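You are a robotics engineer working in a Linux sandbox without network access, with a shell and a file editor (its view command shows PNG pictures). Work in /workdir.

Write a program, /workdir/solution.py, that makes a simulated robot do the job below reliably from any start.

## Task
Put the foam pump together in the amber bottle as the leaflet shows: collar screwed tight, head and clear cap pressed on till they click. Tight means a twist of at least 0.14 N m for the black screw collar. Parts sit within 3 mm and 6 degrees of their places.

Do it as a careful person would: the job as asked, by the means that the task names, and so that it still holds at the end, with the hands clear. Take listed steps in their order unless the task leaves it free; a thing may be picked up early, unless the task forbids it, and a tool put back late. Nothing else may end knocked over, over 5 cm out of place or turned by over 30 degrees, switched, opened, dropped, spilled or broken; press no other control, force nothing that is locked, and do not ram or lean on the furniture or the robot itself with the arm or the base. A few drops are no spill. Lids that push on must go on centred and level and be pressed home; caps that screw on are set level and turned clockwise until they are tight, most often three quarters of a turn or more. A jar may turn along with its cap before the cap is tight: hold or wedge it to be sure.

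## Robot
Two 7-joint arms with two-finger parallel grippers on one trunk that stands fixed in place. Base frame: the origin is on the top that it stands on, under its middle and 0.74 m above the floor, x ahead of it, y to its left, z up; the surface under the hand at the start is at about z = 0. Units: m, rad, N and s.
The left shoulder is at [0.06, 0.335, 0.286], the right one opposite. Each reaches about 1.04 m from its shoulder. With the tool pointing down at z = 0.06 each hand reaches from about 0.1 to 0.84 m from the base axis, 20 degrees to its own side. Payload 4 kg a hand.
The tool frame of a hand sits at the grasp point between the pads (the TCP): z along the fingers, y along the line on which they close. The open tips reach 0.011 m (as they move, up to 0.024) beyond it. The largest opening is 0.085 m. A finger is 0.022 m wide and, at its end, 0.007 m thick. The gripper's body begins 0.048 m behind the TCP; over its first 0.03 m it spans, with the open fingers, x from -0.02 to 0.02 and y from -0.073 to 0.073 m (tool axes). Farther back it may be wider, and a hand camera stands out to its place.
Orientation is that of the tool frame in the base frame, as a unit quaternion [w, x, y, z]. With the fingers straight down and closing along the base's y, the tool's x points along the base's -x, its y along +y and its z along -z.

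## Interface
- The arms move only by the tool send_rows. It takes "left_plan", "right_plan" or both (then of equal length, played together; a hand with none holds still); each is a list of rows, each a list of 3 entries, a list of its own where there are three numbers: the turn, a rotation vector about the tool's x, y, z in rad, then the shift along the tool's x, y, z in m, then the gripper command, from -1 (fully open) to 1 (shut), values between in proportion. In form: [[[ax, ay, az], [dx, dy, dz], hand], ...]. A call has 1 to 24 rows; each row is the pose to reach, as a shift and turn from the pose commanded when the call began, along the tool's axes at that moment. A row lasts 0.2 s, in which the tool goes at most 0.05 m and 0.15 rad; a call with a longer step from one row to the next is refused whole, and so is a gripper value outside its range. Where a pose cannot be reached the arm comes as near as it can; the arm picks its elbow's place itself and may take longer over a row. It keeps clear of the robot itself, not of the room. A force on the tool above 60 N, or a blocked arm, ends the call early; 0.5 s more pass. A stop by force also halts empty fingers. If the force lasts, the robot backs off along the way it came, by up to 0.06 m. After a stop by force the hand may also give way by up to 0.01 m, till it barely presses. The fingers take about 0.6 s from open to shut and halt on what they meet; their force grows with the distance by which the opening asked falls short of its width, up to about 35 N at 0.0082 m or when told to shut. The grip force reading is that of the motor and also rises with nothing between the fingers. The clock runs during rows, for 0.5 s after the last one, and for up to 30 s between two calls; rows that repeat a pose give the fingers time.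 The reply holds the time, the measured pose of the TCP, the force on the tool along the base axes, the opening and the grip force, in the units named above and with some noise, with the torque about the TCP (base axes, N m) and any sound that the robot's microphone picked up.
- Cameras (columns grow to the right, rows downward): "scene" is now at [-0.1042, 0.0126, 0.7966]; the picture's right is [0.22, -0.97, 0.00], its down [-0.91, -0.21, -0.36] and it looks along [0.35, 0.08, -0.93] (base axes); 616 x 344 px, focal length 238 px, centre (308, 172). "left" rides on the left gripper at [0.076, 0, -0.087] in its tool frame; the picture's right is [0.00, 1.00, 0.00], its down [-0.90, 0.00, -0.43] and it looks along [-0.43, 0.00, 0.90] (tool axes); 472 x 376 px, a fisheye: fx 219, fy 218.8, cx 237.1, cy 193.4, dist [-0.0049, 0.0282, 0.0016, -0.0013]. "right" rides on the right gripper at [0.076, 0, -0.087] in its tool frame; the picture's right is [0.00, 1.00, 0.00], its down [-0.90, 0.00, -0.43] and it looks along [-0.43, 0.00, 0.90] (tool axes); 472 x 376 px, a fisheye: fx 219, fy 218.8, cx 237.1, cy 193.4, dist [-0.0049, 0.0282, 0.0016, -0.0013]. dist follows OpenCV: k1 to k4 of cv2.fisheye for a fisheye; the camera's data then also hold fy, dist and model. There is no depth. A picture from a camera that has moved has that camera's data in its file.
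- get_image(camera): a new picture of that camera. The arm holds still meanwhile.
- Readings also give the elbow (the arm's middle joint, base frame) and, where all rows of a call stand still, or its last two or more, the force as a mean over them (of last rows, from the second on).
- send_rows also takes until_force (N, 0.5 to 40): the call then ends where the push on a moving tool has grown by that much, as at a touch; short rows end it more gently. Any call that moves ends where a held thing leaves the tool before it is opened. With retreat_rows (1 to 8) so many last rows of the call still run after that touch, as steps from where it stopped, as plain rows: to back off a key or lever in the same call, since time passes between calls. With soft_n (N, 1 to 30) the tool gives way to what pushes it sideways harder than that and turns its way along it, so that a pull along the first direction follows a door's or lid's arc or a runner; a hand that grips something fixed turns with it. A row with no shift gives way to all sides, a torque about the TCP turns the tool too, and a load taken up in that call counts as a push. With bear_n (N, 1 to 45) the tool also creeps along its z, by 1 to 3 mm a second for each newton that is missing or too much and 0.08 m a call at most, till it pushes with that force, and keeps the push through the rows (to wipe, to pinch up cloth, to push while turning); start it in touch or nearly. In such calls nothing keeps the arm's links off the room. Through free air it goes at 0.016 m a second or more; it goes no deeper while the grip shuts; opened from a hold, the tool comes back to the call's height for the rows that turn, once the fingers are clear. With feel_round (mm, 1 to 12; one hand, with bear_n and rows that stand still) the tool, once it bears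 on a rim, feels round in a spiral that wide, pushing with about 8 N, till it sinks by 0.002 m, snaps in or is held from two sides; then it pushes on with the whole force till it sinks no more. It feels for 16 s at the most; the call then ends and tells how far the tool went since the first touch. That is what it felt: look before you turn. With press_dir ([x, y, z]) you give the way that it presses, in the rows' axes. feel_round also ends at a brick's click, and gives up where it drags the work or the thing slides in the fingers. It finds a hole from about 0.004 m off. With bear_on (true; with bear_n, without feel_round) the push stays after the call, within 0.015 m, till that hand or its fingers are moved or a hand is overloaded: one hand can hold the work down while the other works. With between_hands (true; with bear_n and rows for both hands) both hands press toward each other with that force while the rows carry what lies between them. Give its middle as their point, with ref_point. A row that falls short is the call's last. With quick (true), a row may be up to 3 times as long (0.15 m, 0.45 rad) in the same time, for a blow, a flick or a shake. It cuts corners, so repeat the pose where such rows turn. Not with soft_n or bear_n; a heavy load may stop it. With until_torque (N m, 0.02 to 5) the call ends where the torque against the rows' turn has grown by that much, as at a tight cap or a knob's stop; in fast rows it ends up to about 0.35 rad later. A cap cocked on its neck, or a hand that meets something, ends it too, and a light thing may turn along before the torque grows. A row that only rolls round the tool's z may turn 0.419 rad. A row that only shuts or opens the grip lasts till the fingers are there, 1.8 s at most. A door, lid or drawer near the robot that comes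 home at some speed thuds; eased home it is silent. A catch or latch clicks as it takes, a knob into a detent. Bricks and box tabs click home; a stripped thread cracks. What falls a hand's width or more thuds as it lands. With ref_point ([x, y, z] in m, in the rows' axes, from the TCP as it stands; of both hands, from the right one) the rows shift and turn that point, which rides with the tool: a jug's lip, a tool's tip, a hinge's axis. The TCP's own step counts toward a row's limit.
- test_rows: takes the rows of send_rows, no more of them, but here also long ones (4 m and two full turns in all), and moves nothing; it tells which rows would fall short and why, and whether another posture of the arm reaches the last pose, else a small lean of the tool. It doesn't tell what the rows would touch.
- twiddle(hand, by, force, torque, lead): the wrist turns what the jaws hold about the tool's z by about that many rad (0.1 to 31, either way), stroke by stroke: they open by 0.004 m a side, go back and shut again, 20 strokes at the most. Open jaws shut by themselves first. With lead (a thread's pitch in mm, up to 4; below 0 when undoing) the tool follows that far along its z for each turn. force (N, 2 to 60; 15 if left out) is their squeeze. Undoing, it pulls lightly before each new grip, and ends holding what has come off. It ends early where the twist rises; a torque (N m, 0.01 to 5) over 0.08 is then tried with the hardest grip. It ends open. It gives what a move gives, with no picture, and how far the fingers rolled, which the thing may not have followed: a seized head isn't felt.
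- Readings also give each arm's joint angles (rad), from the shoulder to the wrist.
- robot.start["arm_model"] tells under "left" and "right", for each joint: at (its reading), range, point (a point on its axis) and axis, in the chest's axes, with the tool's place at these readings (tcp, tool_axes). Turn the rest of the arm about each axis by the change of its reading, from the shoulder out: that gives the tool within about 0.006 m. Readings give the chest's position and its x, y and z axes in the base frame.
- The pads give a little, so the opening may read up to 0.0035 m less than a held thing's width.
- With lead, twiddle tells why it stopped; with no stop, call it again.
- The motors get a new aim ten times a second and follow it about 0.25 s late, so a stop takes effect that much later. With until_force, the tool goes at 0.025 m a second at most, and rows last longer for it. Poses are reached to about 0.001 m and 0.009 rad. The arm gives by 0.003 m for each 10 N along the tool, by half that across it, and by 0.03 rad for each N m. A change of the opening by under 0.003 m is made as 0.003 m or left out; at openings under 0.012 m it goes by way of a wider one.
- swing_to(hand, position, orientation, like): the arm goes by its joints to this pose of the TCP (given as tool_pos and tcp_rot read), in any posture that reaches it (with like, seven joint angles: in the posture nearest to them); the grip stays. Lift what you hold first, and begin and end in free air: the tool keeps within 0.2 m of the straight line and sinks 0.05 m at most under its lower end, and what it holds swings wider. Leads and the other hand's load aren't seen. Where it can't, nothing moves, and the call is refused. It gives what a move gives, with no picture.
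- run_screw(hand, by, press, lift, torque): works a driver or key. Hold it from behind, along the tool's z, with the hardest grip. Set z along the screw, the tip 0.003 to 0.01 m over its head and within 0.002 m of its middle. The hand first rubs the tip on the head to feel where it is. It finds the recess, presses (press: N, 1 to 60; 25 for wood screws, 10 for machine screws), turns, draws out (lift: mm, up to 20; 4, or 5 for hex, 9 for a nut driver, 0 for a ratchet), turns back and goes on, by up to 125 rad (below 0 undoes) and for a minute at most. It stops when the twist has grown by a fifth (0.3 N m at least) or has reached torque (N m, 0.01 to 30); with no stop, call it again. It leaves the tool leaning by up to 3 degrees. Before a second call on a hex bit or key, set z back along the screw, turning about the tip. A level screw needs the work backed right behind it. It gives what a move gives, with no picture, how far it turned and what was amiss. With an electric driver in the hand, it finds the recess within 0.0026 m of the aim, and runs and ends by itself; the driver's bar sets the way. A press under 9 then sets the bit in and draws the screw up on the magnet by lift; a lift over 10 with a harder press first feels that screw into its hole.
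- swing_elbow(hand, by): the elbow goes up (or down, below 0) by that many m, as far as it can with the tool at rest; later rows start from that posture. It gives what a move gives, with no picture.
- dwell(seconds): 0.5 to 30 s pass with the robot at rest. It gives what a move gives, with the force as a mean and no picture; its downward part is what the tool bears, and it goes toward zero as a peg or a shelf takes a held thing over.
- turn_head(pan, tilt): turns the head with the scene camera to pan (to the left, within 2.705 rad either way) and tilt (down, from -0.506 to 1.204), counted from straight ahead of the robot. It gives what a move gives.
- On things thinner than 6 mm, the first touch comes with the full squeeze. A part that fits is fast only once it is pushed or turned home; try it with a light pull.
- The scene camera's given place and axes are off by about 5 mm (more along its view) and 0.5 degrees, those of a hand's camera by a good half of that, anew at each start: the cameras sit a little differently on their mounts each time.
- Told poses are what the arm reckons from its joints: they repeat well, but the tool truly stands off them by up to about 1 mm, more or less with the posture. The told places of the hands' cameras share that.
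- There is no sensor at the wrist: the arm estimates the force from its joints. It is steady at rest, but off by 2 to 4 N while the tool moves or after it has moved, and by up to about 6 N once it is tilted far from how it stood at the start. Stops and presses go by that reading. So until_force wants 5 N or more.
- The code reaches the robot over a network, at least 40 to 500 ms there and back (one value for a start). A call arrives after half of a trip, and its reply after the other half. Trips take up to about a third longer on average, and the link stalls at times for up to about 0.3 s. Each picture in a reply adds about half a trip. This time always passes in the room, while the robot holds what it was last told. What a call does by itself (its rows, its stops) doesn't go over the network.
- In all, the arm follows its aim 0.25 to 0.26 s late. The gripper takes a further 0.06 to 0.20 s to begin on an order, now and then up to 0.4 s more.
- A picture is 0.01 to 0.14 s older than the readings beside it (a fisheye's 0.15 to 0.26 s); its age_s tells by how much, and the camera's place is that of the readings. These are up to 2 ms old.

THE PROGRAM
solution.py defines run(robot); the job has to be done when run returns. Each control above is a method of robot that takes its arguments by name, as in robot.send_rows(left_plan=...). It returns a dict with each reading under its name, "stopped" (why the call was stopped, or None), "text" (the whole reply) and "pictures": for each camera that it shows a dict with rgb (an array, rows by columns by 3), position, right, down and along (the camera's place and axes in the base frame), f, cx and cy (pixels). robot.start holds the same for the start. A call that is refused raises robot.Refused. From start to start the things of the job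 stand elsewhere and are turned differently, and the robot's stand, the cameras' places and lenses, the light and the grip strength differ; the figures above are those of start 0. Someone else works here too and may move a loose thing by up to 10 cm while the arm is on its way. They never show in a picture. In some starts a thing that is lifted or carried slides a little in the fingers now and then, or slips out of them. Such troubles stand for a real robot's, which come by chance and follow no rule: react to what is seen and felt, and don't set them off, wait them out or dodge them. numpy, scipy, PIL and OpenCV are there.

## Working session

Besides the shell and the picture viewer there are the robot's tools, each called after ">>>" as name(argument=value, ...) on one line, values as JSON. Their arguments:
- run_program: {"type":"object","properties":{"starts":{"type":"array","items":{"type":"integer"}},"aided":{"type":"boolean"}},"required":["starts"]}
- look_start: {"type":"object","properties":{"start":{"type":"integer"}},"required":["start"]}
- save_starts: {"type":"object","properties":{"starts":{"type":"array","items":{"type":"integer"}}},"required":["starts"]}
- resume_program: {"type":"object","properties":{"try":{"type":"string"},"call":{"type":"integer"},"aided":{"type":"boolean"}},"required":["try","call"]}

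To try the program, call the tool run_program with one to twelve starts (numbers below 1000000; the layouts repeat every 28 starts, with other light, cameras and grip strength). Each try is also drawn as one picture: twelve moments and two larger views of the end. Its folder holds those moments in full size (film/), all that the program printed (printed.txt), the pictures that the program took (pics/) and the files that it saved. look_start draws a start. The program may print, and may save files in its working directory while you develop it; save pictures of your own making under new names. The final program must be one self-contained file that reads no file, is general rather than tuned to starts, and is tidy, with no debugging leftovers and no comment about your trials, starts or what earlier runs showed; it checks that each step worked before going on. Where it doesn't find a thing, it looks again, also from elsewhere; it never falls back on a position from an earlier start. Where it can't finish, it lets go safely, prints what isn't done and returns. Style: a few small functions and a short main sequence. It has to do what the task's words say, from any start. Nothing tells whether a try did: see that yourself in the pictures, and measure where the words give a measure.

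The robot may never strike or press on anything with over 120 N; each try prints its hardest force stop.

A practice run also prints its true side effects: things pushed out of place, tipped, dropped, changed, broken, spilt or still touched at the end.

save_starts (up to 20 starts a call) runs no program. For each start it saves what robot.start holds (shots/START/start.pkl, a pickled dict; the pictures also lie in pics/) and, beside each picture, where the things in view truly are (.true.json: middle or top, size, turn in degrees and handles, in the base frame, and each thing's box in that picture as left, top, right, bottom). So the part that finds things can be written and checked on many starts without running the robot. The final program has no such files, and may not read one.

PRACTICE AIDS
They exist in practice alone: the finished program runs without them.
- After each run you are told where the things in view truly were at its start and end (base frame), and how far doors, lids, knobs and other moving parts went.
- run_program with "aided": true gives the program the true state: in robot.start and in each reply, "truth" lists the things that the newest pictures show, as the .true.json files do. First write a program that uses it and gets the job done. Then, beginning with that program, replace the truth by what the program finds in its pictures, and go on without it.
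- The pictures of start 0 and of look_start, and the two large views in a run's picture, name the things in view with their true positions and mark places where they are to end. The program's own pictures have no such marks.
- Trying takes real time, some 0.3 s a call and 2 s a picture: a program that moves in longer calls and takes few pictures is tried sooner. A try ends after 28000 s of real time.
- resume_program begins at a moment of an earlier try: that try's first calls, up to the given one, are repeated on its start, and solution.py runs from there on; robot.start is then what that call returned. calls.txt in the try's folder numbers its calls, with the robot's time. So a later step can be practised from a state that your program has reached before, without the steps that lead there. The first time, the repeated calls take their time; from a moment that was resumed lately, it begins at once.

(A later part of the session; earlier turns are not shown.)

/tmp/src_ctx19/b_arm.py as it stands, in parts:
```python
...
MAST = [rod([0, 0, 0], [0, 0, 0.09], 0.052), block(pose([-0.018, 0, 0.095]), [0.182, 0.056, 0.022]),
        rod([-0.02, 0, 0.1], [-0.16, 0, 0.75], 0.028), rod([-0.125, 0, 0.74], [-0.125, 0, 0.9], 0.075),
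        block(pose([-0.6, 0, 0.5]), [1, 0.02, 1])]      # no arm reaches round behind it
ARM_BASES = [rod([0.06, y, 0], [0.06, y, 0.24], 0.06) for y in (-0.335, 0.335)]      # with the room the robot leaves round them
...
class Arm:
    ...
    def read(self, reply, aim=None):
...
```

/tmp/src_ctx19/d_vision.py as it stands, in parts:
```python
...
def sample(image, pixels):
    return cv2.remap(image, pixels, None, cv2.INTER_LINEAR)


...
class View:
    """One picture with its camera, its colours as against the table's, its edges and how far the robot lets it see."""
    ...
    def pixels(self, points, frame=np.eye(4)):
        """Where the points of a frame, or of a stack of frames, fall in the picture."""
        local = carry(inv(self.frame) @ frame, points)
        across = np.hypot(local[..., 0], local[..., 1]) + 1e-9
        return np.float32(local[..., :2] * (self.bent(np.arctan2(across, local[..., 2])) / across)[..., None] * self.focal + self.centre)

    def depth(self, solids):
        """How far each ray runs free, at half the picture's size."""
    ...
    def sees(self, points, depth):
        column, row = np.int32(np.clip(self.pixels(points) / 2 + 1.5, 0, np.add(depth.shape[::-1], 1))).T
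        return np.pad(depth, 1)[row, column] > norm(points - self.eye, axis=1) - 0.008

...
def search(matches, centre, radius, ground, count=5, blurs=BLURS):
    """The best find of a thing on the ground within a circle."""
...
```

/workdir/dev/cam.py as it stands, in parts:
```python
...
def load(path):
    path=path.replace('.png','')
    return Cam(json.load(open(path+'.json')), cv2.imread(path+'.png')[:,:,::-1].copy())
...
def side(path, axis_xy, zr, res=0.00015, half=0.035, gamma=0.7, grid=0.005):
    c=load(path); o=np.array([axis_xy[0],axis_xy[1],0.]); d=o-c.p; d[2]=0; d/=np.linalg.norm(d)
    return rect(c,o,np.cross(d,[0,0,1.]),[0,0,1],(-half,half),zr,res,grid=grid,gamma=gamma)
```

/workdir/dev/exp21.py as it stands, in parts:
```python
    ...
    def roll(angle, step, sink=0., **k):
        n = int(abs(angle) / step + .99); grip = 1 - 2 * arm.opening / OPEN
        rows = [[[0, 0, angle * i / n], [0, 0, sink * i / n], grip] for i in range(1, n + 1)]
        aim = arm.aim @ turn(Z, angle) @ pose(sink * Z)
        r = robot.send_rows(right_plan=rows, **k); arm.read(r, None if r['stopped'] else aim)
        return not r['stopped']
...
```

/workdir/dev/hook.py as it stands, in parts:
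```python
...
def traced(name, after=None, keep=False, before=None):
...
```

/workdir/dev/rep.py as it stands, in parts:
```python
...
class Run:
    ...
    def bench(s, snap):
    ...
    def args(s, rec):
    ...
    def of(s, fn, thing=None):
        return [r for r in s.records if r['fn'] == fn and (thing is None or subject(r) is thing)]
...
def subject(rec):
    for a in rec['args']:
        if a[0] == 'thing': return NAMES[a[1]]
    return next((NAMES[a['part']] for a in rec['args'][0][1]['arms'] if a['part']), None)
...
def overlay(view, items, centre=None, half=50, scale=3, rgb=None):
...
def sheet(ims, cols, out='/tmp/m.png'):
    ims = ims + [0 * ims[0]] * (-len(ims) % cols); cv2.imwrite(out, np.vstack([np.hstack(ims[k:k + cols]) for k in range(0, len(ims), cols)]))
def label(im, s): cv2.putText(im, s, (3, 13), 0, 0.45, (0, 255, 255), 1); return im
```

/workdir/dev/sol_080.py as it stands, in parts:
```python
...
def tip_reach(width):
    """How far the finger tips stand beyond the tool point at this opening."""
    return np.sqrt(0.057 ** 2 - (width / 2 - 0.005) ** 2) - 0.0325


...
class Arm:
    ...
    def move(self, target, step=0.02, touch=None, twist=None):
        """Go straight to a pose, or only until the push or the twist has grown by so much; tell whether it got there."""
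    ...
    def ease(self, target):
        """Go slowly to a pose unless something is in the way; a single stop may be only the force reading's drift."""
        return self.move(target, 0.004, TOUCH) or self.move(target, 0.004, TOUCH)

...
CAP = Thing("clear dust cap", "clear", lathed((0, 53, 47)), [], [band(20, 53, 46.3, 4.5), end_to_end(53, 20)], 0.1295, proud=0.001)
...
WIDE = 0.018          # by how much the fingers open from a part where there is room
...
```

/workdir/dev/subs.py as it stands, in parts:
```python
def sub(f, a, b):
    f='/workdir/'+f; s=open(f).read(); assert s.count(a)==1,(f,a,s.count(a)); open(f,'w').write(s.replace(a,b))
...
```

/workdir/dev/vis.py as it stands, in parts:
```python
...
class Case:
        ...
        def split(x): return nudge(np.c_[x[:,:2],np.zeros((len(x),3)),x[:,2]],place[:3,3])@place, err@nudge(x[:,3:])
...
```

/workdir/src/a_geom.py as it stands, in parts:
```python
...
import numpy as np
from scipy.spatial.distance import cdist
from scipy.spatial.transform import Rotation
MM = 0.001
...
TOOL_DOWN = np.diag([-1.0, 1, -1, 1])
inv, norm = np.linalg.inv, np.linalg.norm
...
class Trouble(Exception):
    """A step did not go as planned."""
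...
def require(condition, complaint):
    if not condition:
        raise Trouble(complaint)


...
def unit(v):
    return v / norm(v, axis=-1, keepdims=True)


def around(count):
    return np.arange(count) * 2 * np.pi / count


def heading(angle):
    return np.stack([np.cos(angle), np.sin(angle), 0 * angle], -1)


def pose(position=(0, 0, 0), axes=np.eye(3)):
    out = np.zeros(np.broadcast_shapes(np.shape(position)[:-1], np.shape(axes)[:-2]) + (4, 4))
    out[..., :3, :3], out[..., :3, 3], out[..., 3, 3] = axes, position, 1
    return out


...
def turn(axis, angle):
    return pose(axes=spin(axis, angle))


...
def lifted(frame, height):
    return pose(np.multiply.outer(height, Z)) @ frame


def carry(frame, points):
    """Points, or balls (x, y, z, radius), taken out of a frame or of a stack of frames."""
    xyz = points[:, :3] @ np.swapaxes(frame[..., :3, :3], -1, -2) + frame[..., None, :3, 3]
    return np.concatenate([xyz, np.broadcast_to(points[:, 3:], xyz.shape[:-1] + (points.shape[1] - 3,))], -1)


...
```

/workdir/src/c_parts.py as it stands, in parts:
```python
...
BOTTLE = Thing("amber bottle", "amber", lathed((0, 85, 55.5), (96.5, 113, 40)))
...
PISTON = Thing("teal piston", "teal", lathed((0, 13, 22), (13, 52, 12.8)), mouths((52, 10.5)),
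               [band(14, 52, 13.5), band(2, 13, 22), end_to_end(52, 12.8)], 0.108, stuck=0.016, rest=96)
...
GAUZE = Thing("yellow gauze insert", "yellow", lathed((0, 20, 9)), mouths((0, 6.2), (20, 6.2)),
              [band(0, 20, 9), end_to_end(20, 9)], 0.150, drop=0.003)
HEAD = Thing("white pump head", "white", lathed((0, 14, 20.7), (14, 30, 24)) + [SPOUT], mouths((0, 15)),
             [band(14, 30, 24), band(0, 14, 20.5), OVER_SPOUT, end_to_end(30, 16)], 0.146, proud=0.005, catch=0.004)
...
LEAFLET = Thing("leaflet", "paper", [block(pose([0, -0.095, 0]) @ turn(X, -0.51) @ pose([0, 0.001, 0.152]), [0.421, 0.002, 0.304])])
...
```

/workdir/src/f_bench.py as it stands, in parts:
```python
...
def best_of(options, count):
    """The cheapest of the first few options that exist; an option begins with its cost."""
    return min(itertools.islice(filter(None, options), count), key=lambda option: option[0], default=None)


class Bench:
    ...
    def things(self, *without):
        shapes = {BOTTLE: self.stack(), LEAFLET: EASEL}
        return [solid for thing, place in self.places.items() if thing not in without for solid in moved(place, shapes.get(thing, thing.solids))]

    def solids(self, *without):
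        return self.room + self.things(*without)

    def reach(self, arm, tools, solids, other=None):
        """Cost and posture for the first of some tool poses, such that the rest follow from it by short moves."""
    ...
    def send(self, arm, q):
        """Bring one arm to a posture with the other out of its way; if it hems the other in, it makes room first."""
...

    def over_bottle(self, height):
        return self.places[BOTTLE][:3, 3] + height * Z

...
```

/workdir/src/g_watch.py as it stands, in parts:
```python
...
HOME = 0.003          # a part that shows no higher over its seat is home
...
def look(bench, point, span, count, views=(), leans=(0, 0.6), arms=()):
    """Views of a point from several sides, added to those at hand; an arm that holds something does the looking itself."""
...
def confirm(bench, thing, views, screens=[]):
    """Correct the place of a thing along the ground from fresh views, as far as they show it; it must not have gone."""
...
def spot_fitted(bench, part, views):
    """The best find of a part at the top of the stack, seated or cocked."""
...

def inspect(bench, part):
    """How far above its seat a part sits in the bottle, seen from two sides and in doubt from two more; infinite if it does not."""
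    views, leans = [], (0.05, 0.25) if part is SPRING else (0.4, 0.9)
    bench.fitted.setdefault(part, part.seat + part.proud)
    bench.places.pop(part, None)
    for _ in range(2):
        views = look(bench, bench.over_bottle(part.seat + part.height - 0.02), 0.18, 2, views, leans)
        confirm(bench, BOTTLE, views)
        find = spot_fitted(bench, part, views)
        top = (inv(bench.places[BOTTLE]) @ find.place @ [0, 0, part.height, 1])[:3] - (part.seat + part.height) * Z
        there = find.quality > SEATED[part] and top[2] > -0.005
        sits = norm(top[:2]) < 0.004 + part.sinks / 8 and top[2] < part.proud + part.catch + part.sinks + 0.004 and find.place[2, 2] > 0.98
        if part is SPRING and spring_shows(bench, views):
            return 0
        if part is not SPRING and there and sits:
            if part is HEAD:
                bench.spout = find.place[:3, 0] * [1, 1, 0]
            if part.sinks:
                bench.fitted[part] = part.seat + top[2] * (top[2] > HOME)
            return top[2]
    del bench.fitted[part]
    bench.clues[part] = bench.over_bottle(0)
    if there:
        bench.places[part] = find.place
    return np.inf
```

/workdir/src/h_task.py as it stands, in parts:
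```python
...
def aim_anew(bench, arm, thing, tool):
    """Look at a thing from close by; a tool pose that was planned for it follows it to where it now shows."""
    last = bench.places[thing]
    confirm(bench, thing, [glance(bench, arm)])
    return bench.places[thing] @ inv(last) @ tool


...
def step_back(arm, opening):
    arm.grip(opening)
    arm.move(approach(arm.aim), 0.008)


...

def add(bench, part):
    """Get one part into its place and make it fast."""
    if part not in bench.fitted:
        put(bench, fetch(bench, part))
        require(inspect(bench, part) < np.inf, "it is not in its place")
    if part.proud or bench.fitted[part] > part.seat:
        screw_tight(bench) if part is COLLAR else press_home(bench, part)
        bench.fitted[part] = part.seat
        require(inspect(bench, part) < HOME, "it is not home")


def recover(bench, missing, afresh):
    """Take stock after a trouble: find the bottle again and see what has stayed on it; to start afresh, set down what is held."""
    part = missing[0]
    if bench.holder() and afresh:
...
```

```bash
cd /workdir; cat > /tmp/g5.py <<'E'
exec(open('/workdir/dev/rep.py').read())
import json
ims=[]
for name in ('079_start103','077_start79','079_start122','079_start101','079_start127','079_start112'):
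    r=Run(name); out=[]
    recs=r.of('spot_fitted',GAUZE)[-1:]+r.of('check_hold',GAUZE)[-1:]
    for rec in recs:
        t=rec['truth'].get(GAUZE.name); a=r.args(rec); views=next(x for x in a if isinstance(x,list))
        top=np.array(t['centre'])+.01*Z
        for v in (views[:2] if rec['fn']=='spot_fitted' else views[-1:]):
            im=overlay(v,[],top,12,10).astype(float); m=im[80:160,80:160].max(); im=np.clip((im-m*.55)/(m*.45)*255,0,255).astype(np.uint8); out.append(label(im,name[4:]+' tilt %d'%t['tilt']))
    ims+=(out+[0*out[0]]*3)[:3]
sheet(ims,6)
cands=[]
for n,(x,y,yaw) in {200:(.205,.073,-40),205:(.319,-.018,-43),207:(.308,.025,-25),209:(.41,.257,-91),202:(.436,.196,-76),216:(.427,.315,-109),221:(.418,.169,-81),223:(.415,.183,-86)}.items():
    L=pose([x,y,0])@turn(Z,np.radians(yaw))@LEAFLET.solids[0][0]
    for f in glob.glob(f'/workdir/runs/080_start{n}/pics/*t.json'):
        c=json.load(open(f)); e=np.array(c['position']); d=carry(inv(L),e[None])[0]
        cands.append((norm(d)/max(.05,-unit(d)[1])/max(.05,unit(L[:3,3]-e)@c['along'])**2,f,L))
cands.sort(key=lambda x:x[0]); pics=[]
for c,f,L in cands[:4]:
    p=json.load(open(f)); p['rgb']=cv2.imread(f[:-5]+'.png'); v=View(p,np.zeros((0,4)))
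    xs,zs=np.meshgrid(np.linspace(-.21,.21,760),np.linspace(.152,-.152,550)); g=np.c_[xs.ravel(),0*xs.ravel(),zs.ravel()]
    pics.append(cv2.remap(p['rgb'],v.pixels(carry(L,g)).reshape(550,760,2),None,cv2.INTER_CUBIC))
sheet(pics,2,'/tmp/m2.png')
E
(ulimit -v 2500000; timeout 200 python3 /tmp/g5.py); ls -la /tmp/m.png /tmp/m2.png
```

```text
-rw-r--r-- 1 agent agent  722726 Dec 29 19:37 /tmp/m.png
-rw-r--r-- 1 agent agent 1757585 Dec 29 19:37 /tmp/m2.png
```

View /tmp/m.png

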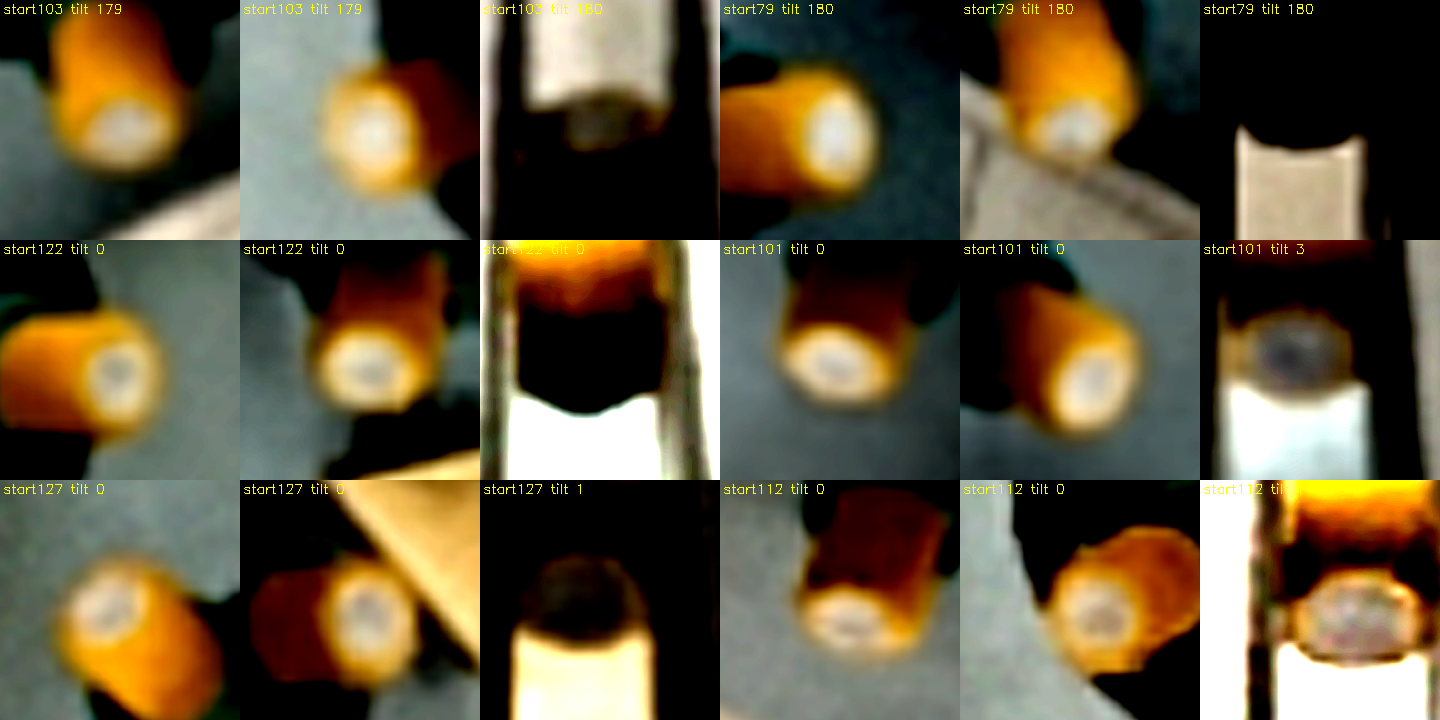

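View /tmp/m2.png

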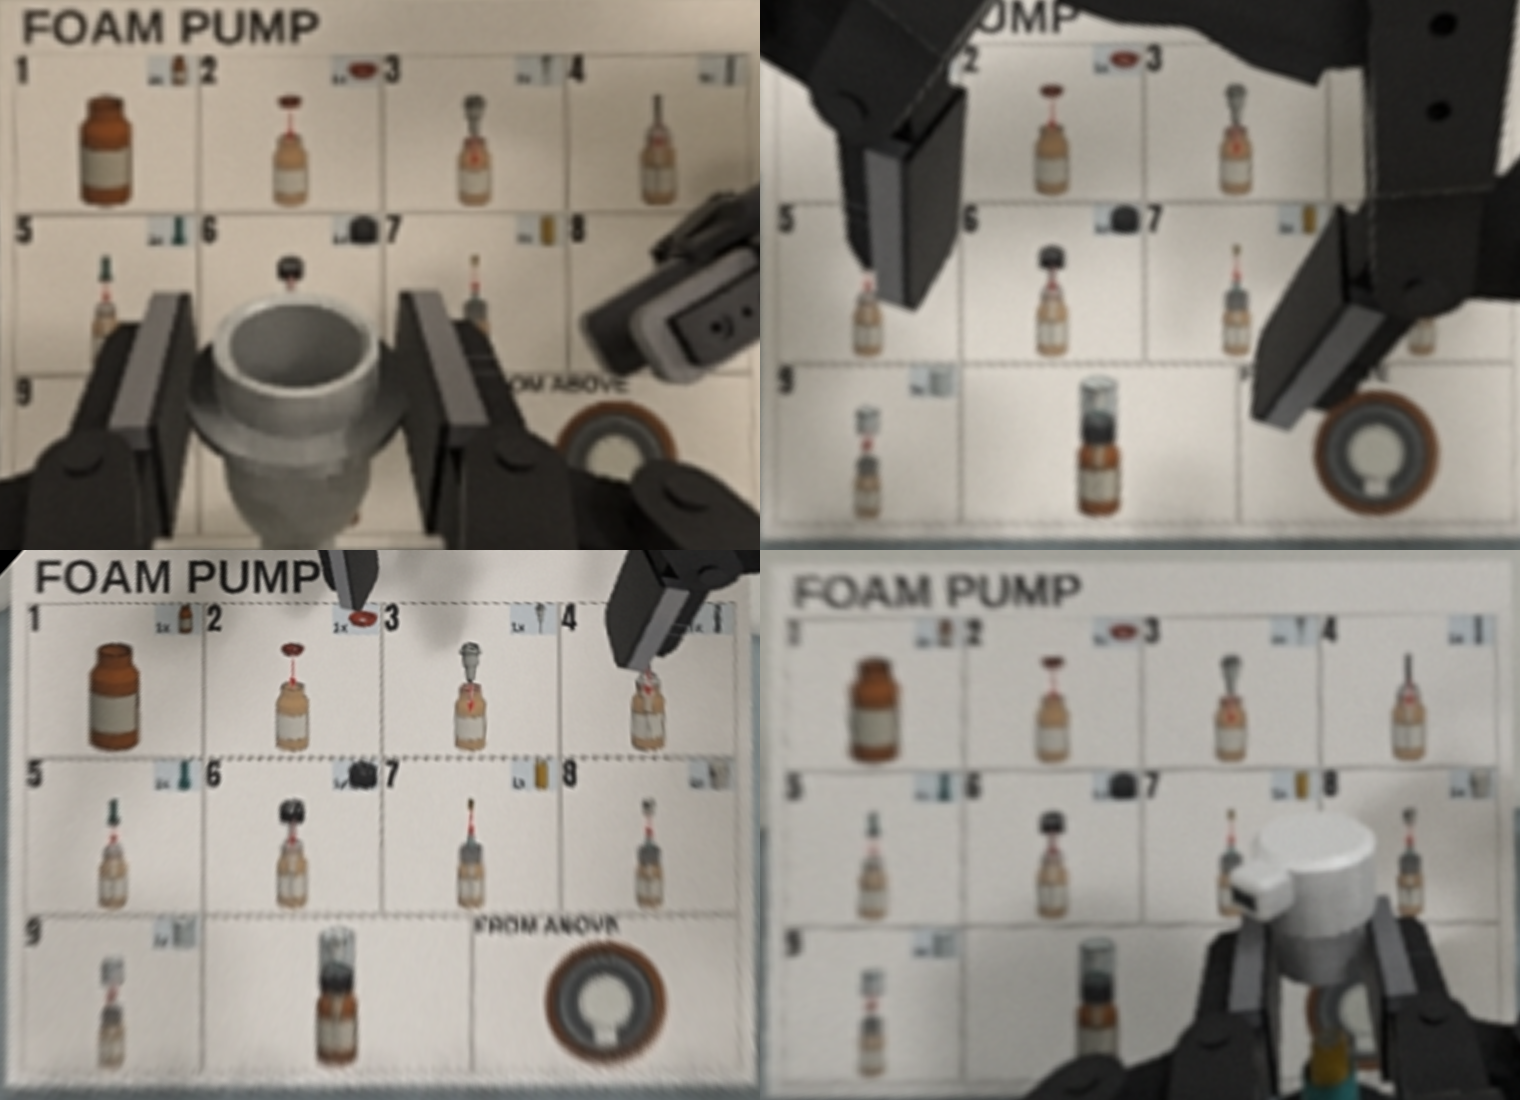

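```bash
cd /workdir; ls start0 start0/pics; cat shots/0/pics/000_scene.true.json | head -c 1800
```

```text
start0:
pics

start0/pics:
000_left.json
000_left.png
000_right.json
000_right.png
000_scene.json
000_scene.png
{"time_s": 0.0, "things": [{"name": "amber bottle", "centre": [0.168, 0.183, 0.057], "size": [0.056, 0.056, 0.113], "yaw": -71.0, "tilt": 0, "foot_top_z": [0.0, 0.113], "box": [267, 153, 287, 179]}, {"name": "neck seal", "centre": [0.112, 0.015, 0.026], "size": [0.04, 0.04, 0.009], "yaw": -90.0, "tilt": 0, "foot_top_z": [0.021, 0.03], "box": [317, 189, 329, 200]}, {"name": "pump barrel", "centre": [0.208, -0.236, 0.016], "size": [0.039, 0.039, 0.118], "yaw": -108.0, "tilt": 76, "foot_top_z": [-0.021, 0.053], "box": [390, 171, 404, 200]}, {"name": "pump spring", "centre": [0.112, -0.055, 0.035], "size": [0.01, 0.01, 0.052], "yaw": -90.0, "tilt": 0, "foot_top_z": [0.009, 0.061]}, {"name": "teal piston", "centre": [0.208, 0.049, 0.035], "size": [0.022, 0.022, 0.052], "yaw": 17.0, "tilt": 0, "foot_top_z": [0.009, 0.061], "box": [315, 161, 321, 171]}, {"name": "yellow gauze insert", "centre": [0.112, -0.125, 0.031], "size": [0.009, 0.009, 0.02], "yaw": -90.0, "tilt": 0, "foot_top_z": [0.021, 0.041]}, {"name": "black screw collar", "centre": [0.192, -0.055, 0.028], "size": [0.048, 0.048, 0.037], "yaw": -90.0, "tilt": 0, "foot_top_z": [0.009, 0.046], "box": [340, 169, 355, 185]}, {"name": "white pump head", "centre": [0.114, -0.261, 0.015], "size": [0.024, 0.031, 0.03], "yaw": -71.0, "tilt": 180, "foot_top_z": [0.0, 0.03], "box": [400, 208, 410, 218]}, {"name": "clear dust cap", "centre": [0.192, -0.125, 0.036], "size": [0.047, 0.047, 0.053], "yaw": -90.0, "tilt": 0, "foot_top_z": [0.009, 0.062], "box": [360, 171, 377, 189]}, {"name": "leaflet", "centre": [0.405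, 0.17, 0.133], "size": [0.42, 0.193, 0.265], "yaw": -99.0, "tilt": 0, "foot_top_z": [0.0, 0.265], "box": [237, 33, 370, 155]}]}
```

```bash
cd /workdir; for d in runs/079_* runs/077_*; do python3 - $d <<'E'
import sys,re
L=open(sys.argv[1]+'/log.txt').read().split('\n'); cur=None; out={}
for l in L:
    m=re.search(r' add (\w+)',l)
    if m: cur=m.group(1)
    if 'heard' in l and 'snap' in l: out[cur]=out.get(cur,0)+1
felt=[re.search(r'felt \[([^\]]*)\]',l).group(1).split()[-1] for l in L if 'stroke True' in l]
print(sys.argv[1][5:],out,'twist',felt)
E
done
```

```text
079_start100 {'head': 1} twist ['0.5']
079_start101 {'head': 1, 'cap': 1} twist ['0.42']
079_start103 {'head': 1, 'cap': 1} twist ['0.42']
079_start112 {'head': 1, 'cap': 1} twist ['0.44']
079_start115 {'head': 1, 'cap': 1} twist ['0.45']
079_start122 {'head': 1, 'cap': 1} twist ['0.46']
079_start123 {'head': 1, 'cap': 1} twist ['0.56']
079_start124 {'head': 1, 'cap': 1} twist ['0.51']
079_start127 {'head': 1, 'cap': 1} twist ['0.47']
079_start144 {'head': 1, 'cap': 1} twist ['0.46']
079_start90 {'head': 1, 'cap': 1} twist ['0.44']
079_start99 {} twist ['0.6']
077_start64 {'head': 1, 'cap': 1} twist ['0.53']
077_start72 {'head': 1, 'cap': 1} twist ['0.46']
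077_start73 {'head': 1, 'cap': 1} twist ['0.49']
077_start74 {'head': 1, 'cap': 1} twist ['0.42']
077_start75 {'head': 1, 'cap': 1} twist ['0.63']
077_start76 {'head': 1, 'cap': 1} twist ['0.62']
077_start77 {'head': 1, 'cap': 1} twist ['0.55']
077_start78 {'head': 1, 'cap': 1} twist ['0.41']
077_start79 {'head': 1, 'cap': 1} twist ['0.62']
077_start80 {'head': 1, 'cap': 1} twist ['0.5']
077_start81 {'head': 1, 'cap': 1} twist ['0.66']
077_start82 {'head': 1, 'cap': 1} twist ['0.5']
```

```bash
cd /workdir; cat > /tmp/g6.py <<'E'
exec(open('/workdir/dev/rep.py').read())
rows=[]
for name in ('079_start101','079_start127','079_start115','079_start144'):
    r=Run(name); acc=np.zeros((90,360,3)); W=np.zeros((90,360))+1e-6
    for rec in r.of('confirm',BOTTLE)[::2]:
        t=rec['truth'][BOTTLE.name]; a=r.args(rec); b=a[0]
        ang,zs=np.meshgrid(np.radians(np.arange(360)-180-90+t['yaw']),np.arange(90,0,-1)*MM)
        n=heading(ang).reshape(-1,3); P=np.array(t['centre'])*[1,1,0]+.02775*n+zs.reshape(-1,1)*Z
        for v in a[2]:
            w=np.maximum(0,(unit(v.eye-P)*n).sum(1))**3*v.sees(P,v.depth(MAST[:3]+ARM_BASES+b.things(BOTTLE)))/norm(v.eye-P,axis=1)**2
            acc+=cv2.remap(v.rgb,v.pixels(P).reshape(90,360,2),None,cv2.INTER_LINEAR)*w.reshape(90,360,1); W+=w.reshape(90,360)
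    rows.append(label(cv2.resize(np.uint8(np.clip(acc/W[...,None],0,255))[:,:,::-1],None,fx=2,fy=3),name))
    print(name,[(rec['call'],subject(rec).name.split()[-1][:4],*[(round((rec['truth'][p.name]['yaw']-rec['truth'][BOTTLE.name]['yaw'])%360)) for p in (PISTON,HEAD)]) for rec in r.of('spot_fitted')][3:])
sheet(rows,2)
E
(ulimit -v 3000000; timeout 300 python3 /tmp/g6.py)
```

```text
079_start101 [(164, 'spri', 25, 266), (203, 'pist', 257, 266), (236, 'coll', 257, 266), (311, 'coll', 257, 269), (340, 'inse', 257, 269), (384, 'head', 257, 314), (419, 'head', 257, 314), (451, 'cap', 256, 313), (478, 'cap', 256, 313)]
079_start127 [(155, 'pist', 243, 119), (185, 'coll', 240, 119), (298, 'coll', 227, 115), (322, 'inse', 227, 115), (355, 'head', 228, 355), (383, 'head', 228, 355), (420, 'cap', 225, 351), (451, 'cap', 225, 351)]
079_start115 [(168, 'pist', 299, 348), (200, 'coll', 299, 348), (285, 'coll', 306, 343), (315, 'inse', 306, 343), (377, 'head', 307, 226), (407, 'head', 307, 226), (441, 'cap', 307, 226), (468, 'cap', 307, 226)]
079_start144 [(157, 'pist', 108, 359), (214, 'coll', 3, 356), (317, 'coll', 3, 355), (340, 'inse', 3, 355), (393, 'head', 2, 213), (419, 'head', 2, 213), (450, 'cap', 1, 212), (478, 'cap', 1, 211)]
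```

View /tmp/m.png

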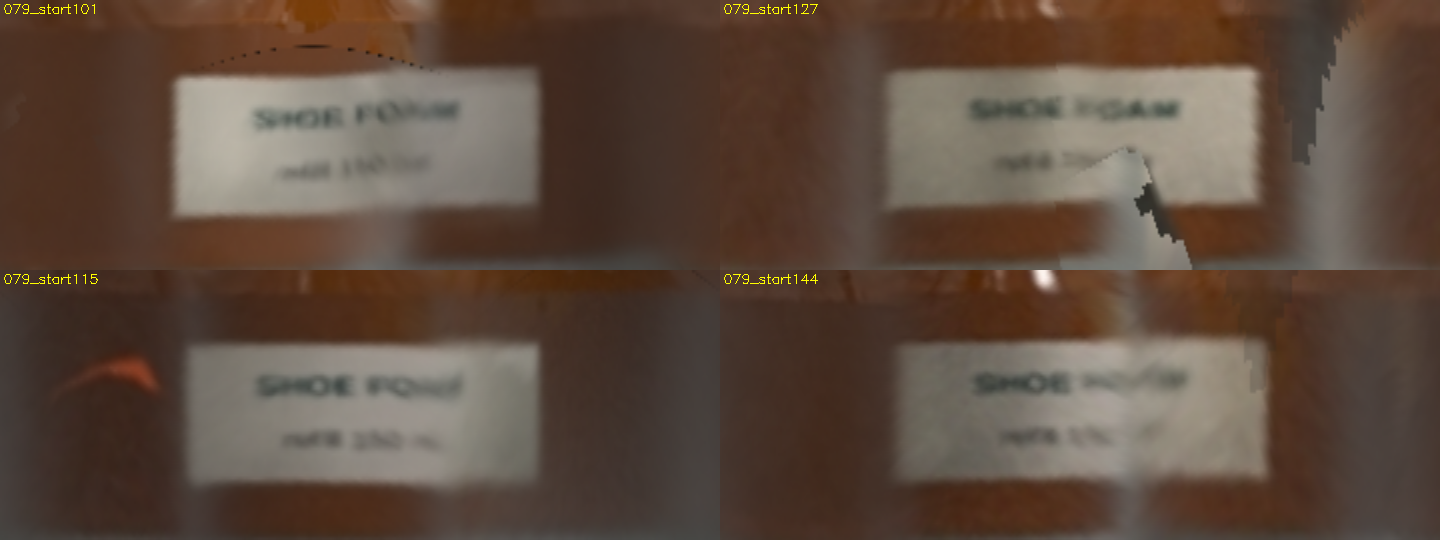

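```bash
cd /workdir; cat > /tmp/g7.py <<'E'
exec(open('/workdir/dev/rep.py').read())
from scipy.ndimage import gaussian_filter1d
def label_side(bench, views):
    angles = around(360)
    rings = np.vstack([bench.over_bottle(height) + 0.02775 * heading(angles) for height in (0.026, 0.036, 0.046, 0.06)])
    rises, pale, seen = 0, 0, 0
    for view in views:
        facing = (unit((view.eye - rings) * [1, 1, 0]) * np.tile(heading(angles), (4, 1))).sum(1)
        weight = np.clip(facing - 0.35, 0, 1) * view.sees(rings, view.depth(MAST[:3] + ARM_BASES + bench.things(BOTTLE))) * (facing * norm((view.eye - rings)[:, :2], axis=1) > 0.02)
        hue = sample(view.hues, view.pixels(rings)[None])[0].reshape(4, -1, 3); weight = weight.reshape(4, -1)
        light = np.exp(hue[..., 2] - hue[..., 0] + hue[..., 1])
        rises = rises + (weight * gaussian_filter1d(light, 4, order=1, mode='wrap') / gaussian_filter1d(light, 8, mode='wrap')).sum(0)
        pale = pale + (weight * np.clip((0.24 - hue[..., 0]) * 10, -1, 1)).sum(0)
    box = np.sign(np.cos(angles[:, None] - angles)) @ pale
    rating = np.roll(rises, 90) - np.roll(rises, -90)
    total = rating + box / 2000
    return angles[total.argmax()], rating[total.argmax()]
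wrap=lambda d:(d+180)%360-180
for name in sys.argv[1:]:
    r=Run(name); out=[]
    for rec in r.of('spot_fitted',HEAD)[-2:]:
        b,part,views=r.args(rec); T=rec['truth']
        a,q=label_side(b,views); f=spot_fitted(b,HEAD,views)
        out.append('label %5.1f q%.2f spout %5.1f q%.2f'%(wrap(np.degrees(a)-T[BOTTLE.name]['yaw']+90),q,wrap(np.degrees(np.arctan2(f.place[1,0],f.place[0,0]))-T[HEAD.name]['yaw']+90),f.quality))
    print(name,' | '.join(out),flush=True)
E
(ulimit -v 2500000; export OMP_NUM_THREADS=1 OPENBLAS_NUM_THREADS=1; timeout 500 python3 /tmp/g7.py $(cd runs; ls -d 079_*) > /tmp/a.txt & timeout 500 python3 /tmp/g7.py $(cd runs; ls -d 077_*) > /tmp/b.txt; wait); cat /tmp/a.txt /tmp/b.txt
```

```text
079_start100 label 146.0 q0.02 spout  -1.1 q0.41 | label 112.0 q0.01 spout  -1.9 q0.40
079_start101 label 134.0 q-0.00 spout  -0.7 q0.40 | label  59.0 q-0.00 spout  -1.9 q0.39
079_start103 label -90.0 q0.03 spout  -1.6 q0.36 | label -72.0 q0.03 spout  -1.7 q0.32
079_start112 label   2.0 q0.25 spout  -2.1 q0.31 | label 139.0 q0.00 spout  -2.3 q0.37
079_start115 label 102.0 q-0.00 spout   2.1 q0.39 | label -86.0 q0.02 spout  -2.2 q0.35
079_start122 label 160.0 q0.00 spout   2.0 q0.35 | label -56.0 q0.03 spout  -2.0 q0.29
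079_start123 label -56.0 q0.03 spout  -0.7 q0.33 | label -89.0 q0.01 spout  -1.4 q0.40
079_start124 label   0.0 q0.17 spout   1.9 q0.31 | label 173.0 q0.00 spout  -1.7 q0.36
079_start127 label 145.0 q0.00 spout  -0.8 q0.36 | label 176.0 q0.00 spout  -1.3 q0.37
079_start144 label  83.0 q0.02 spout   1.4 q0.31 | label -111.0 q0.02 spout   1.5 q0.32
079_start90 label -76.0 q0.03 spout   0.9 q0.32 | label 121.0 q0.00 spout   2.3 q0.42
079_start99 
077_start64 label 131.0 q-0.01 spout  -0.2 q0.39 | label  71.0 q0.03 spout  -2.7 q0.36
077_start72 label -135.0 q0.00 spout   0.2 q0.31 | label  72.0 q0.01 spout  -0.8 q0.42
077_start73 label 138.0 q0.00 spout  -1.9 q0.38 | label 120.0 q0.00 spout  -1.8 q0.36
077_start74 label  84.0 q0.02 spout   1.1 q0.40 | label 114.0 q0.00 spout   0.8 q0.41
077_start75 label  -1.0 q0.21 spout   0.8 q0.36 | label  -1.0 q0.17 spout  -0.2 q0.34
077_start76 label   0.0 q0.16 spout   0.8 q0.33 | label  79.0 q0.04 spout   0.8 q0.33
077_start77 label   3.0 q0.05 spout  -0.2 q0.42 | label -149.0 q-0.02 spout  -1.6 q0.38
077_start78 label 131.0 q0.01 spout   0.3 q0.42 | label  71.0 q0.03 spout   1.2 q0.34
077_start79 label  93.0 q0.00 spout   0.9 q0.38 | label -122.0 q0.01 spout  -1.9 q0.35
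077_start80 label  85.0 q0.03 spout  -0.6 q0.36 | label 171.0 q-0.00 spout  -0.9 q0.39
077_start81 label   3.0 q0.13 spout   0.1 q0.33 | label 145.0 q0.00 spout   1.5 q0.37
077_start82 label -88.0 q-0.01 spout  -0.5 q0.38 | label -111.0 q-0.00 spout   0.8 q0.36
```

```bash
cd /workdir; cat > /tmp/g8.py <<'E'
exec(open('/tmp/g7.py').read().split("for name in sys.argv")[0])
res=[]
for name in sys.argv[1:]:
    r=Run(name)
    for rec in r.of('confirm',BOTTLE):
        a=r.args(rec); b=a[0]; T=rec['truth']
        if len(a)<4 or len(a[2])<2: continue
        confirm(*a) if 0 else None
        try: confirm(*a)
        except Trouble: continue
        v=a[2][0]; d=v.eye-b.over_bottle(.05); rel=wrap(np.degrees(np.arctan2(d[1],d[0]))-T[BOTTLE.name]['yaw']+90)
        ang,q=label_side(b,[v]); res.append((abs(rel),np.degrees(np.arccos(unit(d)[2])),wrap(np.degrees(ang)-T[BOTTLE.name]['yaw']+90),q))
for x in res: print('%.0f %.0f %.0f %.2f'%x)
E
(ulimit -v 2500000; export OMP_NUM_THREADS=1 OPENBLAS_NUM_THREADS=1; timeout 500 python3 /tmp/g8.py $(cd runs; ls -d 079_*) > /tmp/a.txt & timeout 500 python3 /tmp/g8.py $(cd runs; ls -d 077_*) > /tmp/b.txt; wait); sort -n /tmp/a.txt /tmp/b.txt | paste - - - - - - - - | column -t -s$'\t'
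```

```text
bash: column: command not found
```

```bash
sort -n /tmp/a.txt /tmp/b.txt | paste -d'|' - - - - - - - - - -
```

```text
1 50 31 0.00|2 55 -65 0.01|3 57 36 0.00|5 51 -33 0.00|5 57 -21 0.00|6 62 39 0.00|7 57 -21 0.00|8 53 -34 0.00|9 59 -19 0.00|11 56 25 0.00
16 59 19 0.00|17 37 47 0.00|17 59 -13 0.00|18 60 -47 0.00|21 45 10 0.00|21 51 -9 0.00|21 55 -7 0.00|21 55 -9 0.00|21 56 -7 0.00|22 53 7 0.00
22 57 9 0.00|23 43 13 0.00|23 59 7 0.00|23 60 -50 0.00|25 52 -6 0.00|26 53 -55 0.00|26 53 -55 0.00|28 50 3 0.00|37 54 0 0.02|37 55 0 0.03
38 53 -1 0.02|43 49 2 0.04|44 56 2 0.06|44 57 -2 0.05|45 60 -2 0.06|50 49 3 0.08|50 59 1 0.12|53 55 3 0.12|55 62 -4 0.11|59 49 -2 0.17
62 58 -4 0.20|63 53 3 0.21|63 53 3 0.21|65 52 0 0.05|65 52 5 0.03|66 55 3 0.21|68 36 1 0.18|71 54 -2 0.22|73 40 -1 0.24|74 55 3 0.26
79 48 -2 0.12|81 60 -1 0.26|82 54 1 0.32|83 54 -2 0.27|83 54 -2 0.27|85 49 -1 0.26|85 49 -1 0.26|85 49 -1 0.28|85 49 0 0.26|85 61 -3 0.25
86 43 4 0.25|86 44 3 0.26|86 49 -1 0.26|86 54 -1 0.27|86 57 3 0.30|87 57 -1 0.27|88 51 2 0.34|89 55 -2 0.24|93 50 -1 0.29|95 47 2 0.30
97 49 2 0.28|97 55 -3 0.28|98 48 -1 0.28|98 48 -1 0.28|99 55 2 0.30|101 53 -2 0.26|104 51 -2 0.27|104 54 -2 0.26|105 49 -1 0.25|106 51 -1 0.17
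106 54 2 0.27|106 61 2 0.28|107 43 -1 0.20|108 50 2 0.30|108 59 -3 0.25|109 52 -2 0.27|109 52 -3 0.27|109 55 -2 0.24|109 57 2 0.29|110 47 -1 0.23
110 51 2 0.26|111 38 -1 0.18|111 55 -1 0.24|112 52 3 0.28|113 53 -4 0.24|114 43 -2 0.22|114 47 -2 0.23|114 58 2 0.27|116 47 0 0.21|116 59 -2 0.22
117 53 3 0.24|117 54 -2 0.24|117 62 2 0.26|118 41 -1 0.18|118 43 -2 0.16|119 47 -1 0.20|120 54 -1 0.19|121 44 2 0.16|121 44 2 0.16|121 52 2 0.22
121 59 -3 0.21|122 52 1 0.22|124 41 -2 0.11|124 41 -3 0.13|124 50 -1 0.18|125 40 2 0.13|125 51 -2 0.18|127 40 2 0.14|127 45 -2 0.13|127 52 -2 0.15
127 52 -3 0.14|128 38 2 0.12|128 43 -2 0.14|128 57 -2 0.16|129 47 -4 0.12|130 45 1 0.15|130 49 3 0.16|132 43 96 0.03|132 48 -3 0.10|132 54 2 0.16
133 38 -2 0.07|133 41 -3 0.10|133 60 -1 0.12|135 37 5 0.10|135 52 2 0.14|138 40 5 0.05|140 48 -2 0.05|140 52 6 0.11|142 34 5 0.05|142 34 7 0.04
142 43 -5 0.05|145 41 4 0.04|146 40 -8 0.03|146 40 84 0.03|146 40 85 0.03|146 49 5 0.05|147 35 12 0.03|147 41 -78 0.04|147 50 7 0.04|149 43 77 0.03
149 53 9 0.05|150 50 -10 0.04|150 51 -73 0.03|151 37 80 0.03|151 38 -18 0.03|152 55 -14 0.03|154 56 70 0.03|155 44 -74 0.04|156 56 -20 0.04|157 42 -26 0.04
159 56 -61 0.03|161 41 -83 0.04|161 50 65 0.04|162 42 64 0.04|162 58 20 0.03|163 38 66 0.03|163 46 -28 0.03|163 46 63 0.03|163 63 -58 0.03|164 35 -67 0.04
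164 38 67 0.04|165 54 58 0.03|166 44 -58 0.04|167 35 43 0.04|167 43 61 0.03|168 41 57 0.03|170 38 -42 0.04|173 47 -111 0.06|173 48 -52 0.03|173 48 -52 0.03
174 51 35 0.03|176 45 -48 0.03|176 45 37 0.03|177 33 60 0.03|177 36 44 0.03|178 48 45 0.03|179 47 46 0.04|||
```

```bash
cd /workdir; cp -r src dev/src_080; cat > /tmp/e.py <<'E'
exec(open('/workdir/dev/subs.py').read())
sub('src/a_geom.py','from scipy.spatial.distance','from scipy.ndimage import gaussian_filter1d\nfrom scipy.spatial.distance')
g='src/g_watch.py'
sub(g,'''def inspect(''','''def label_ends(bench, view):
    """How sharply the bottle's wall turns from amber to pale at each degree round it."""
    normals, depth, steps = heading(around(360)), view.depth(MAST[:3] + ARM_BASES + bench.things(BOTTLE)), 0
    for height in (0.026, 0.036, 0.046, 0.06):
        ring = bench.over_bottle(height) + 0.02775 * normals
        facing = np.maximum(0, (unit((view.eye - ring) * [1, 1, 0]) * normals).sum(1) - 0.35) * view.sees(ring, depth)
        pale = np.exp(sample(view.hues, view.pixels(ring)[None])[0] @ [-1, 1, 1])
        steps += facing * gaussian_filter1d(pale, 4, order=1, mode="wrap") / gaussian_filter1d(pale, 8, mode="wrap")
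    return steps


def label_side(bench):
    """The way that the bottle's label faces, from a sight of one of its ends; it reaches just over half way round."""
    views = []
    for _ in range(6):
        views = look(bench, bench.over_bottle(0.08), 0.21, 1, views, (0.7, 1.2))
        confirm(bench, BOTTLE, views)
        steps = sum(label_ends(bench, view) for view in views)
        rating = np.roll(steps, 92) - np.roll(steps, -92)
        if rating.max() > 0.12:
            return heading(np.radians(rating.argmax()))
    raise Trouble("the label does not show")


def inspect(''')
sub('src/f_bench.py','''    def over_bottle(''','''    def plan_swivel(self, angle):
        """Cost, arm, posture and tool poses for gripping the head from above, beside its spout, and turning it by this angle."""
        grip = pose(self.over_bottle(self.fitted[HEAD] + 0.017 + tip_reach(0.024))) @ turn(Z, angle_between(X, self.spout))

        def option(arm, side):
            tools = grip @ turn(Z, side + np.linspace(0, angle, 4)) @ TOOL_DOWN
            found = self.reach(arm, [lifted(tools[0], 0.04), *tools, lifted(tools[-1], 0.05)], self.solids(BOTTLE))
            return found and (found[0], arm, found[1], tools)
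        return best_of(itertools.starmap(option, itertools.product(self.arms, around(2))), 4)

    def over_bottle(''')
sub('src/a_geom.py','''def pose(''','''def angle_between(way, other):
    """The turn about the upright that leads from one direction to another."""
    return np.arctan2(np.cross(way, other)[2], way @ other)


def pose(''')
h='src/h_task.py'
sub(h,'''def add(''','''def swivel(bench, angle):
    """Turn the head on its stem by this angle, or by a part of it where no wrist goes so far."""
    plan = bench.plan_swivel(angle) or bench.plan_swivel(angle / 2)
    require(plan, "neither hand can turn it")
    _, arm, q, tools = plan
    arm.grip(0.024 + WIDE)
    bench.send(arm, q)
    tools = aim_anew(bench, arm, BOTTLE, tools)
    arm.move(lifted(tools[0], 0.04))
    try:
        require(arm.ease(tools[0]), "the hand met something on its way to the head")
        arm.grip(0.021)
        all(arm.move(tool, twist=0.25) for tool in tools[1:])
    finally:
        step_back(arm, 0.024 + WIDE)


def point_spout(bench):
    """Bring the head's spout over the label, as the leaflet shows; a head that stays askew still takes the cap."""
    for _ in range(4):
        with suppress(Trouble):
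            angle = angle_between(bench.spout, label_side(bench))
            if abs(angle) < 0.06:
                return
            swivel(bench, angle)
        require(inspect(bench, HEAD) < HOME, "it is not home")
    print("Not done: the spout is not over the label")


def add(''')
sub(h,'''        require(inspect(bench, part) < HOME, "it is not home")


def recover''','''        require(inspect(bench, part) < HOME, "it is not home")
    if part is HEAD:
        point_spout(bench)


def recover''')
open('/workdir/dev/spout.py','w').write('''
# ---- dev: log the spout step
def yaws(*a):
    h, b, p = (TRUTH.get(t.name) or {'yaw': 0, 'centre': 0, 'tilt': 0} for t in (HEAD, BOTTLE, PISTON))
    return 'head-bottle %d bottle %d piston %d head %s tilt %d' % ((h['yaw'] - b['yaw'] + 180) % 360 - 180, b['yaw'], p['yaw'], h['centre'], h['tilt'])
_label_side = label_side
def label_side(bench):
    n = STATE['call']; side = _label_side(bench); b = TRUTH.get(BOTTLE.name) or {'yaw': 0}
    log('label err %.1f' % np.degrees(angle_between(heading(np.radians(b['yaw'] - 90)), side)), 'calls', STATE['call'] - n, 'angle %.1f' % np.degrees(angle_between(bench.spout, side)), yaws()); return side
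traced('swivel', lambda b, angle: '%.1f ' % np.degrees(angle) + yaws())
traced('point_spout', yaws)
''')
open('/workdir/dev/spout_before.py','w').write('''
# ---- dev: also turn the head before it is pressed, leaving 30 degrees
_press = press_home
def press_home(bench, part):
    if part is HEAD and not STATE.get('turned'):
        STATE['turned'] = 1
        with suppress(Trouble):
            angle = angle_between(bench.spout, label_side(bench))
            if abs(angle) > .8: log('BEFORE'); swivel(bench, angle - .5 * np.sign(angle))
        require(inspect(bench, part) < np.inf, "it is not in its place")
    _press(bench, part)
''')
E
python3 /tmp/e.py; cat > /tmp/g9.py <<'E'
exec(open('/workdir/dev/rep.py').read())
wrap=lambda d:(d+180)%360-180
for name in sys.argv[1:]:
    r=Run(name); errs=[]
    for rec in r.of('confirm',BOTTLE):
        a=r.args(rec); b=a[0]; T=rec['truth']
        if len(a)<4 or len(a[2])<2: continue
        try: confirm(*a)
        except Trouble: continue
        steps=sum(label_ends(b,v) for v in a[2]); rating=np.roll(steps,92)-np.roll(steps,-92)
        if rating.max()>.12: errs.append(int(wrap(rating.argmax()-T[BOTTLE.name]['yaw']+90)))
    recs=r.of('add',CAP)
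    if not recs: continue
    b,_=r.args(recs[0]); s=''
    for a in b.arms: a.q=b.parking[a]
    lab=heading(np.radians(recs[0]['truth'][BOTTLE.name]['yaw']-90))
    for yaw in around(8)+.3:
        b.spout=heading(yaw); ang=angle_between(b.spout,lab); p=b.plan_swivel(ang); s+=' %s%.1f'%(p[1].side[0],p[0]) if p else ' half' if b.plan_swivel(ang/2) else ' NONE'
    print(name,errs,s,flush=True)
E
(ulimit -v 2500000; export OMP_NUM_THREADS=1 OPENBLAS_NUM_THREADS=1; timeout 500 python3 /tmp/g9.py $(cd runs; ls -d 079_*) > /tmp/a.txt & timeout 500 python3 /tmp/g9.py $(cd runs; ls -d 077_*) > /tmp/b.txt; wait); cat /tmp/a.txt /tmp/b.txt
```

```text
079_start100 [1, 1, 1]  r0.3 r0.3 r0.2 r0.2 r0.2 r0.3 r0.3 r0.3
079_start101 [-2, 1, 0, 0, 1]  l1.0 r0.9 r0.5 r0.3 r0.2 r0.3 r0.8 r0.9
079_start103 [1, 1, 1, 1, 0]  r0.4 r0.4 r0.2 r0.2 r0.2 r0.4 r0.4 r0.4
079_start112 [0, 1, 0]  r0.9 r0.6 r0.5 r0.3 r0.3 r0.3 r0.8 r1.0
079_start115 [0, 0]  r0.3 r0.3 r0.3 r0.2 r0.2 r0.3 r0.3 r0.3
079_start122 [1]  half NONE half l1.1 l1.1 NONE NONE half
079_start123 [0, 1]  half half l1.0 l0.4 l0.4 l0.6 l1.0 r1.6
079_start124 [0, 1, 1, 1, -1]  half half r1.7 l0.7 l0.6 l0.6 l1.0 l1.6
079_start127 [-1]  half half half l1.0 l1.0 l1.0 l1.3 l1.8
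079_start144 [1, 2]  half half l1.7 l1.0 l1.0 l0.9 l1.2 l1.7
079_start90 [0, -1]  r0.7 r0.7 r0.3 r0.3 r0.3 r0.4 r0.9 r0.9
077_start64 [0, 1, 1, 0]  r0.8 r0.7 r0.4 r0.3 r0.3 r0.3 r0.9 r1.0
077_start72 [1, 2, 2, 1, 1, 1]  r0.3 r0.3 r0.2 r0.2 r0.2 r0.3 r0.3 r0.3
077_start73 [-1]  l1.0 r0.6 r0.5 r0.4 r0.4 r0.4 r0.6 r0.8
077_start74 [-2, 0, 0, 1, 0, 0]  r0.6 r0.4 r0.3 r0.3 r0.2 r0.3 r0.4 r0.4
077_start75 [0, 1, 1, 1]  r0.4 r0.4 r0.4 r0.4 r0.4 r0.4 r0.4 l0.4
077_start76 [-1, 0, 1, 0]  r0.5 r0.5 r0.3 r0.3 r0.3 r0.3 r0.5 r0.5
077_start77 [0, 0, -2, 1, 0, -1, 0]  l0.2 l0.2 l0.2 l0.2 l0.2 l0.2 l0.2 l0.2
077_start78 [-1, 0, 0, 1, 0, -1]  r0.3 r0.2 r0.2 r0.2 r0.2 r0.2 r0.3 r0.3
077_start79 [0, 1, 0, 0, 1, 0, 0]  l0.5 r0.4 r0.4 r0.3 r0.3 r0.3 r0.3 r0.3
077_start80 [1, 0, 1, 1, -1, -1]  r0.5 l0.5 r0.5 r0.4 r0.4 r0.4 r0.4 r0.4
077_start81 [0, -1, -1, -1, 0, 0, 1]  l0.9 r0.8 r0.4 r0.3 r0.2 r0.3 r0.8 l0.9
077_start82 [-1, 0, 1]  l0.4 l0.4 r0.2 r0.2 r0.2 r0.3 l0.4 r0.4
```

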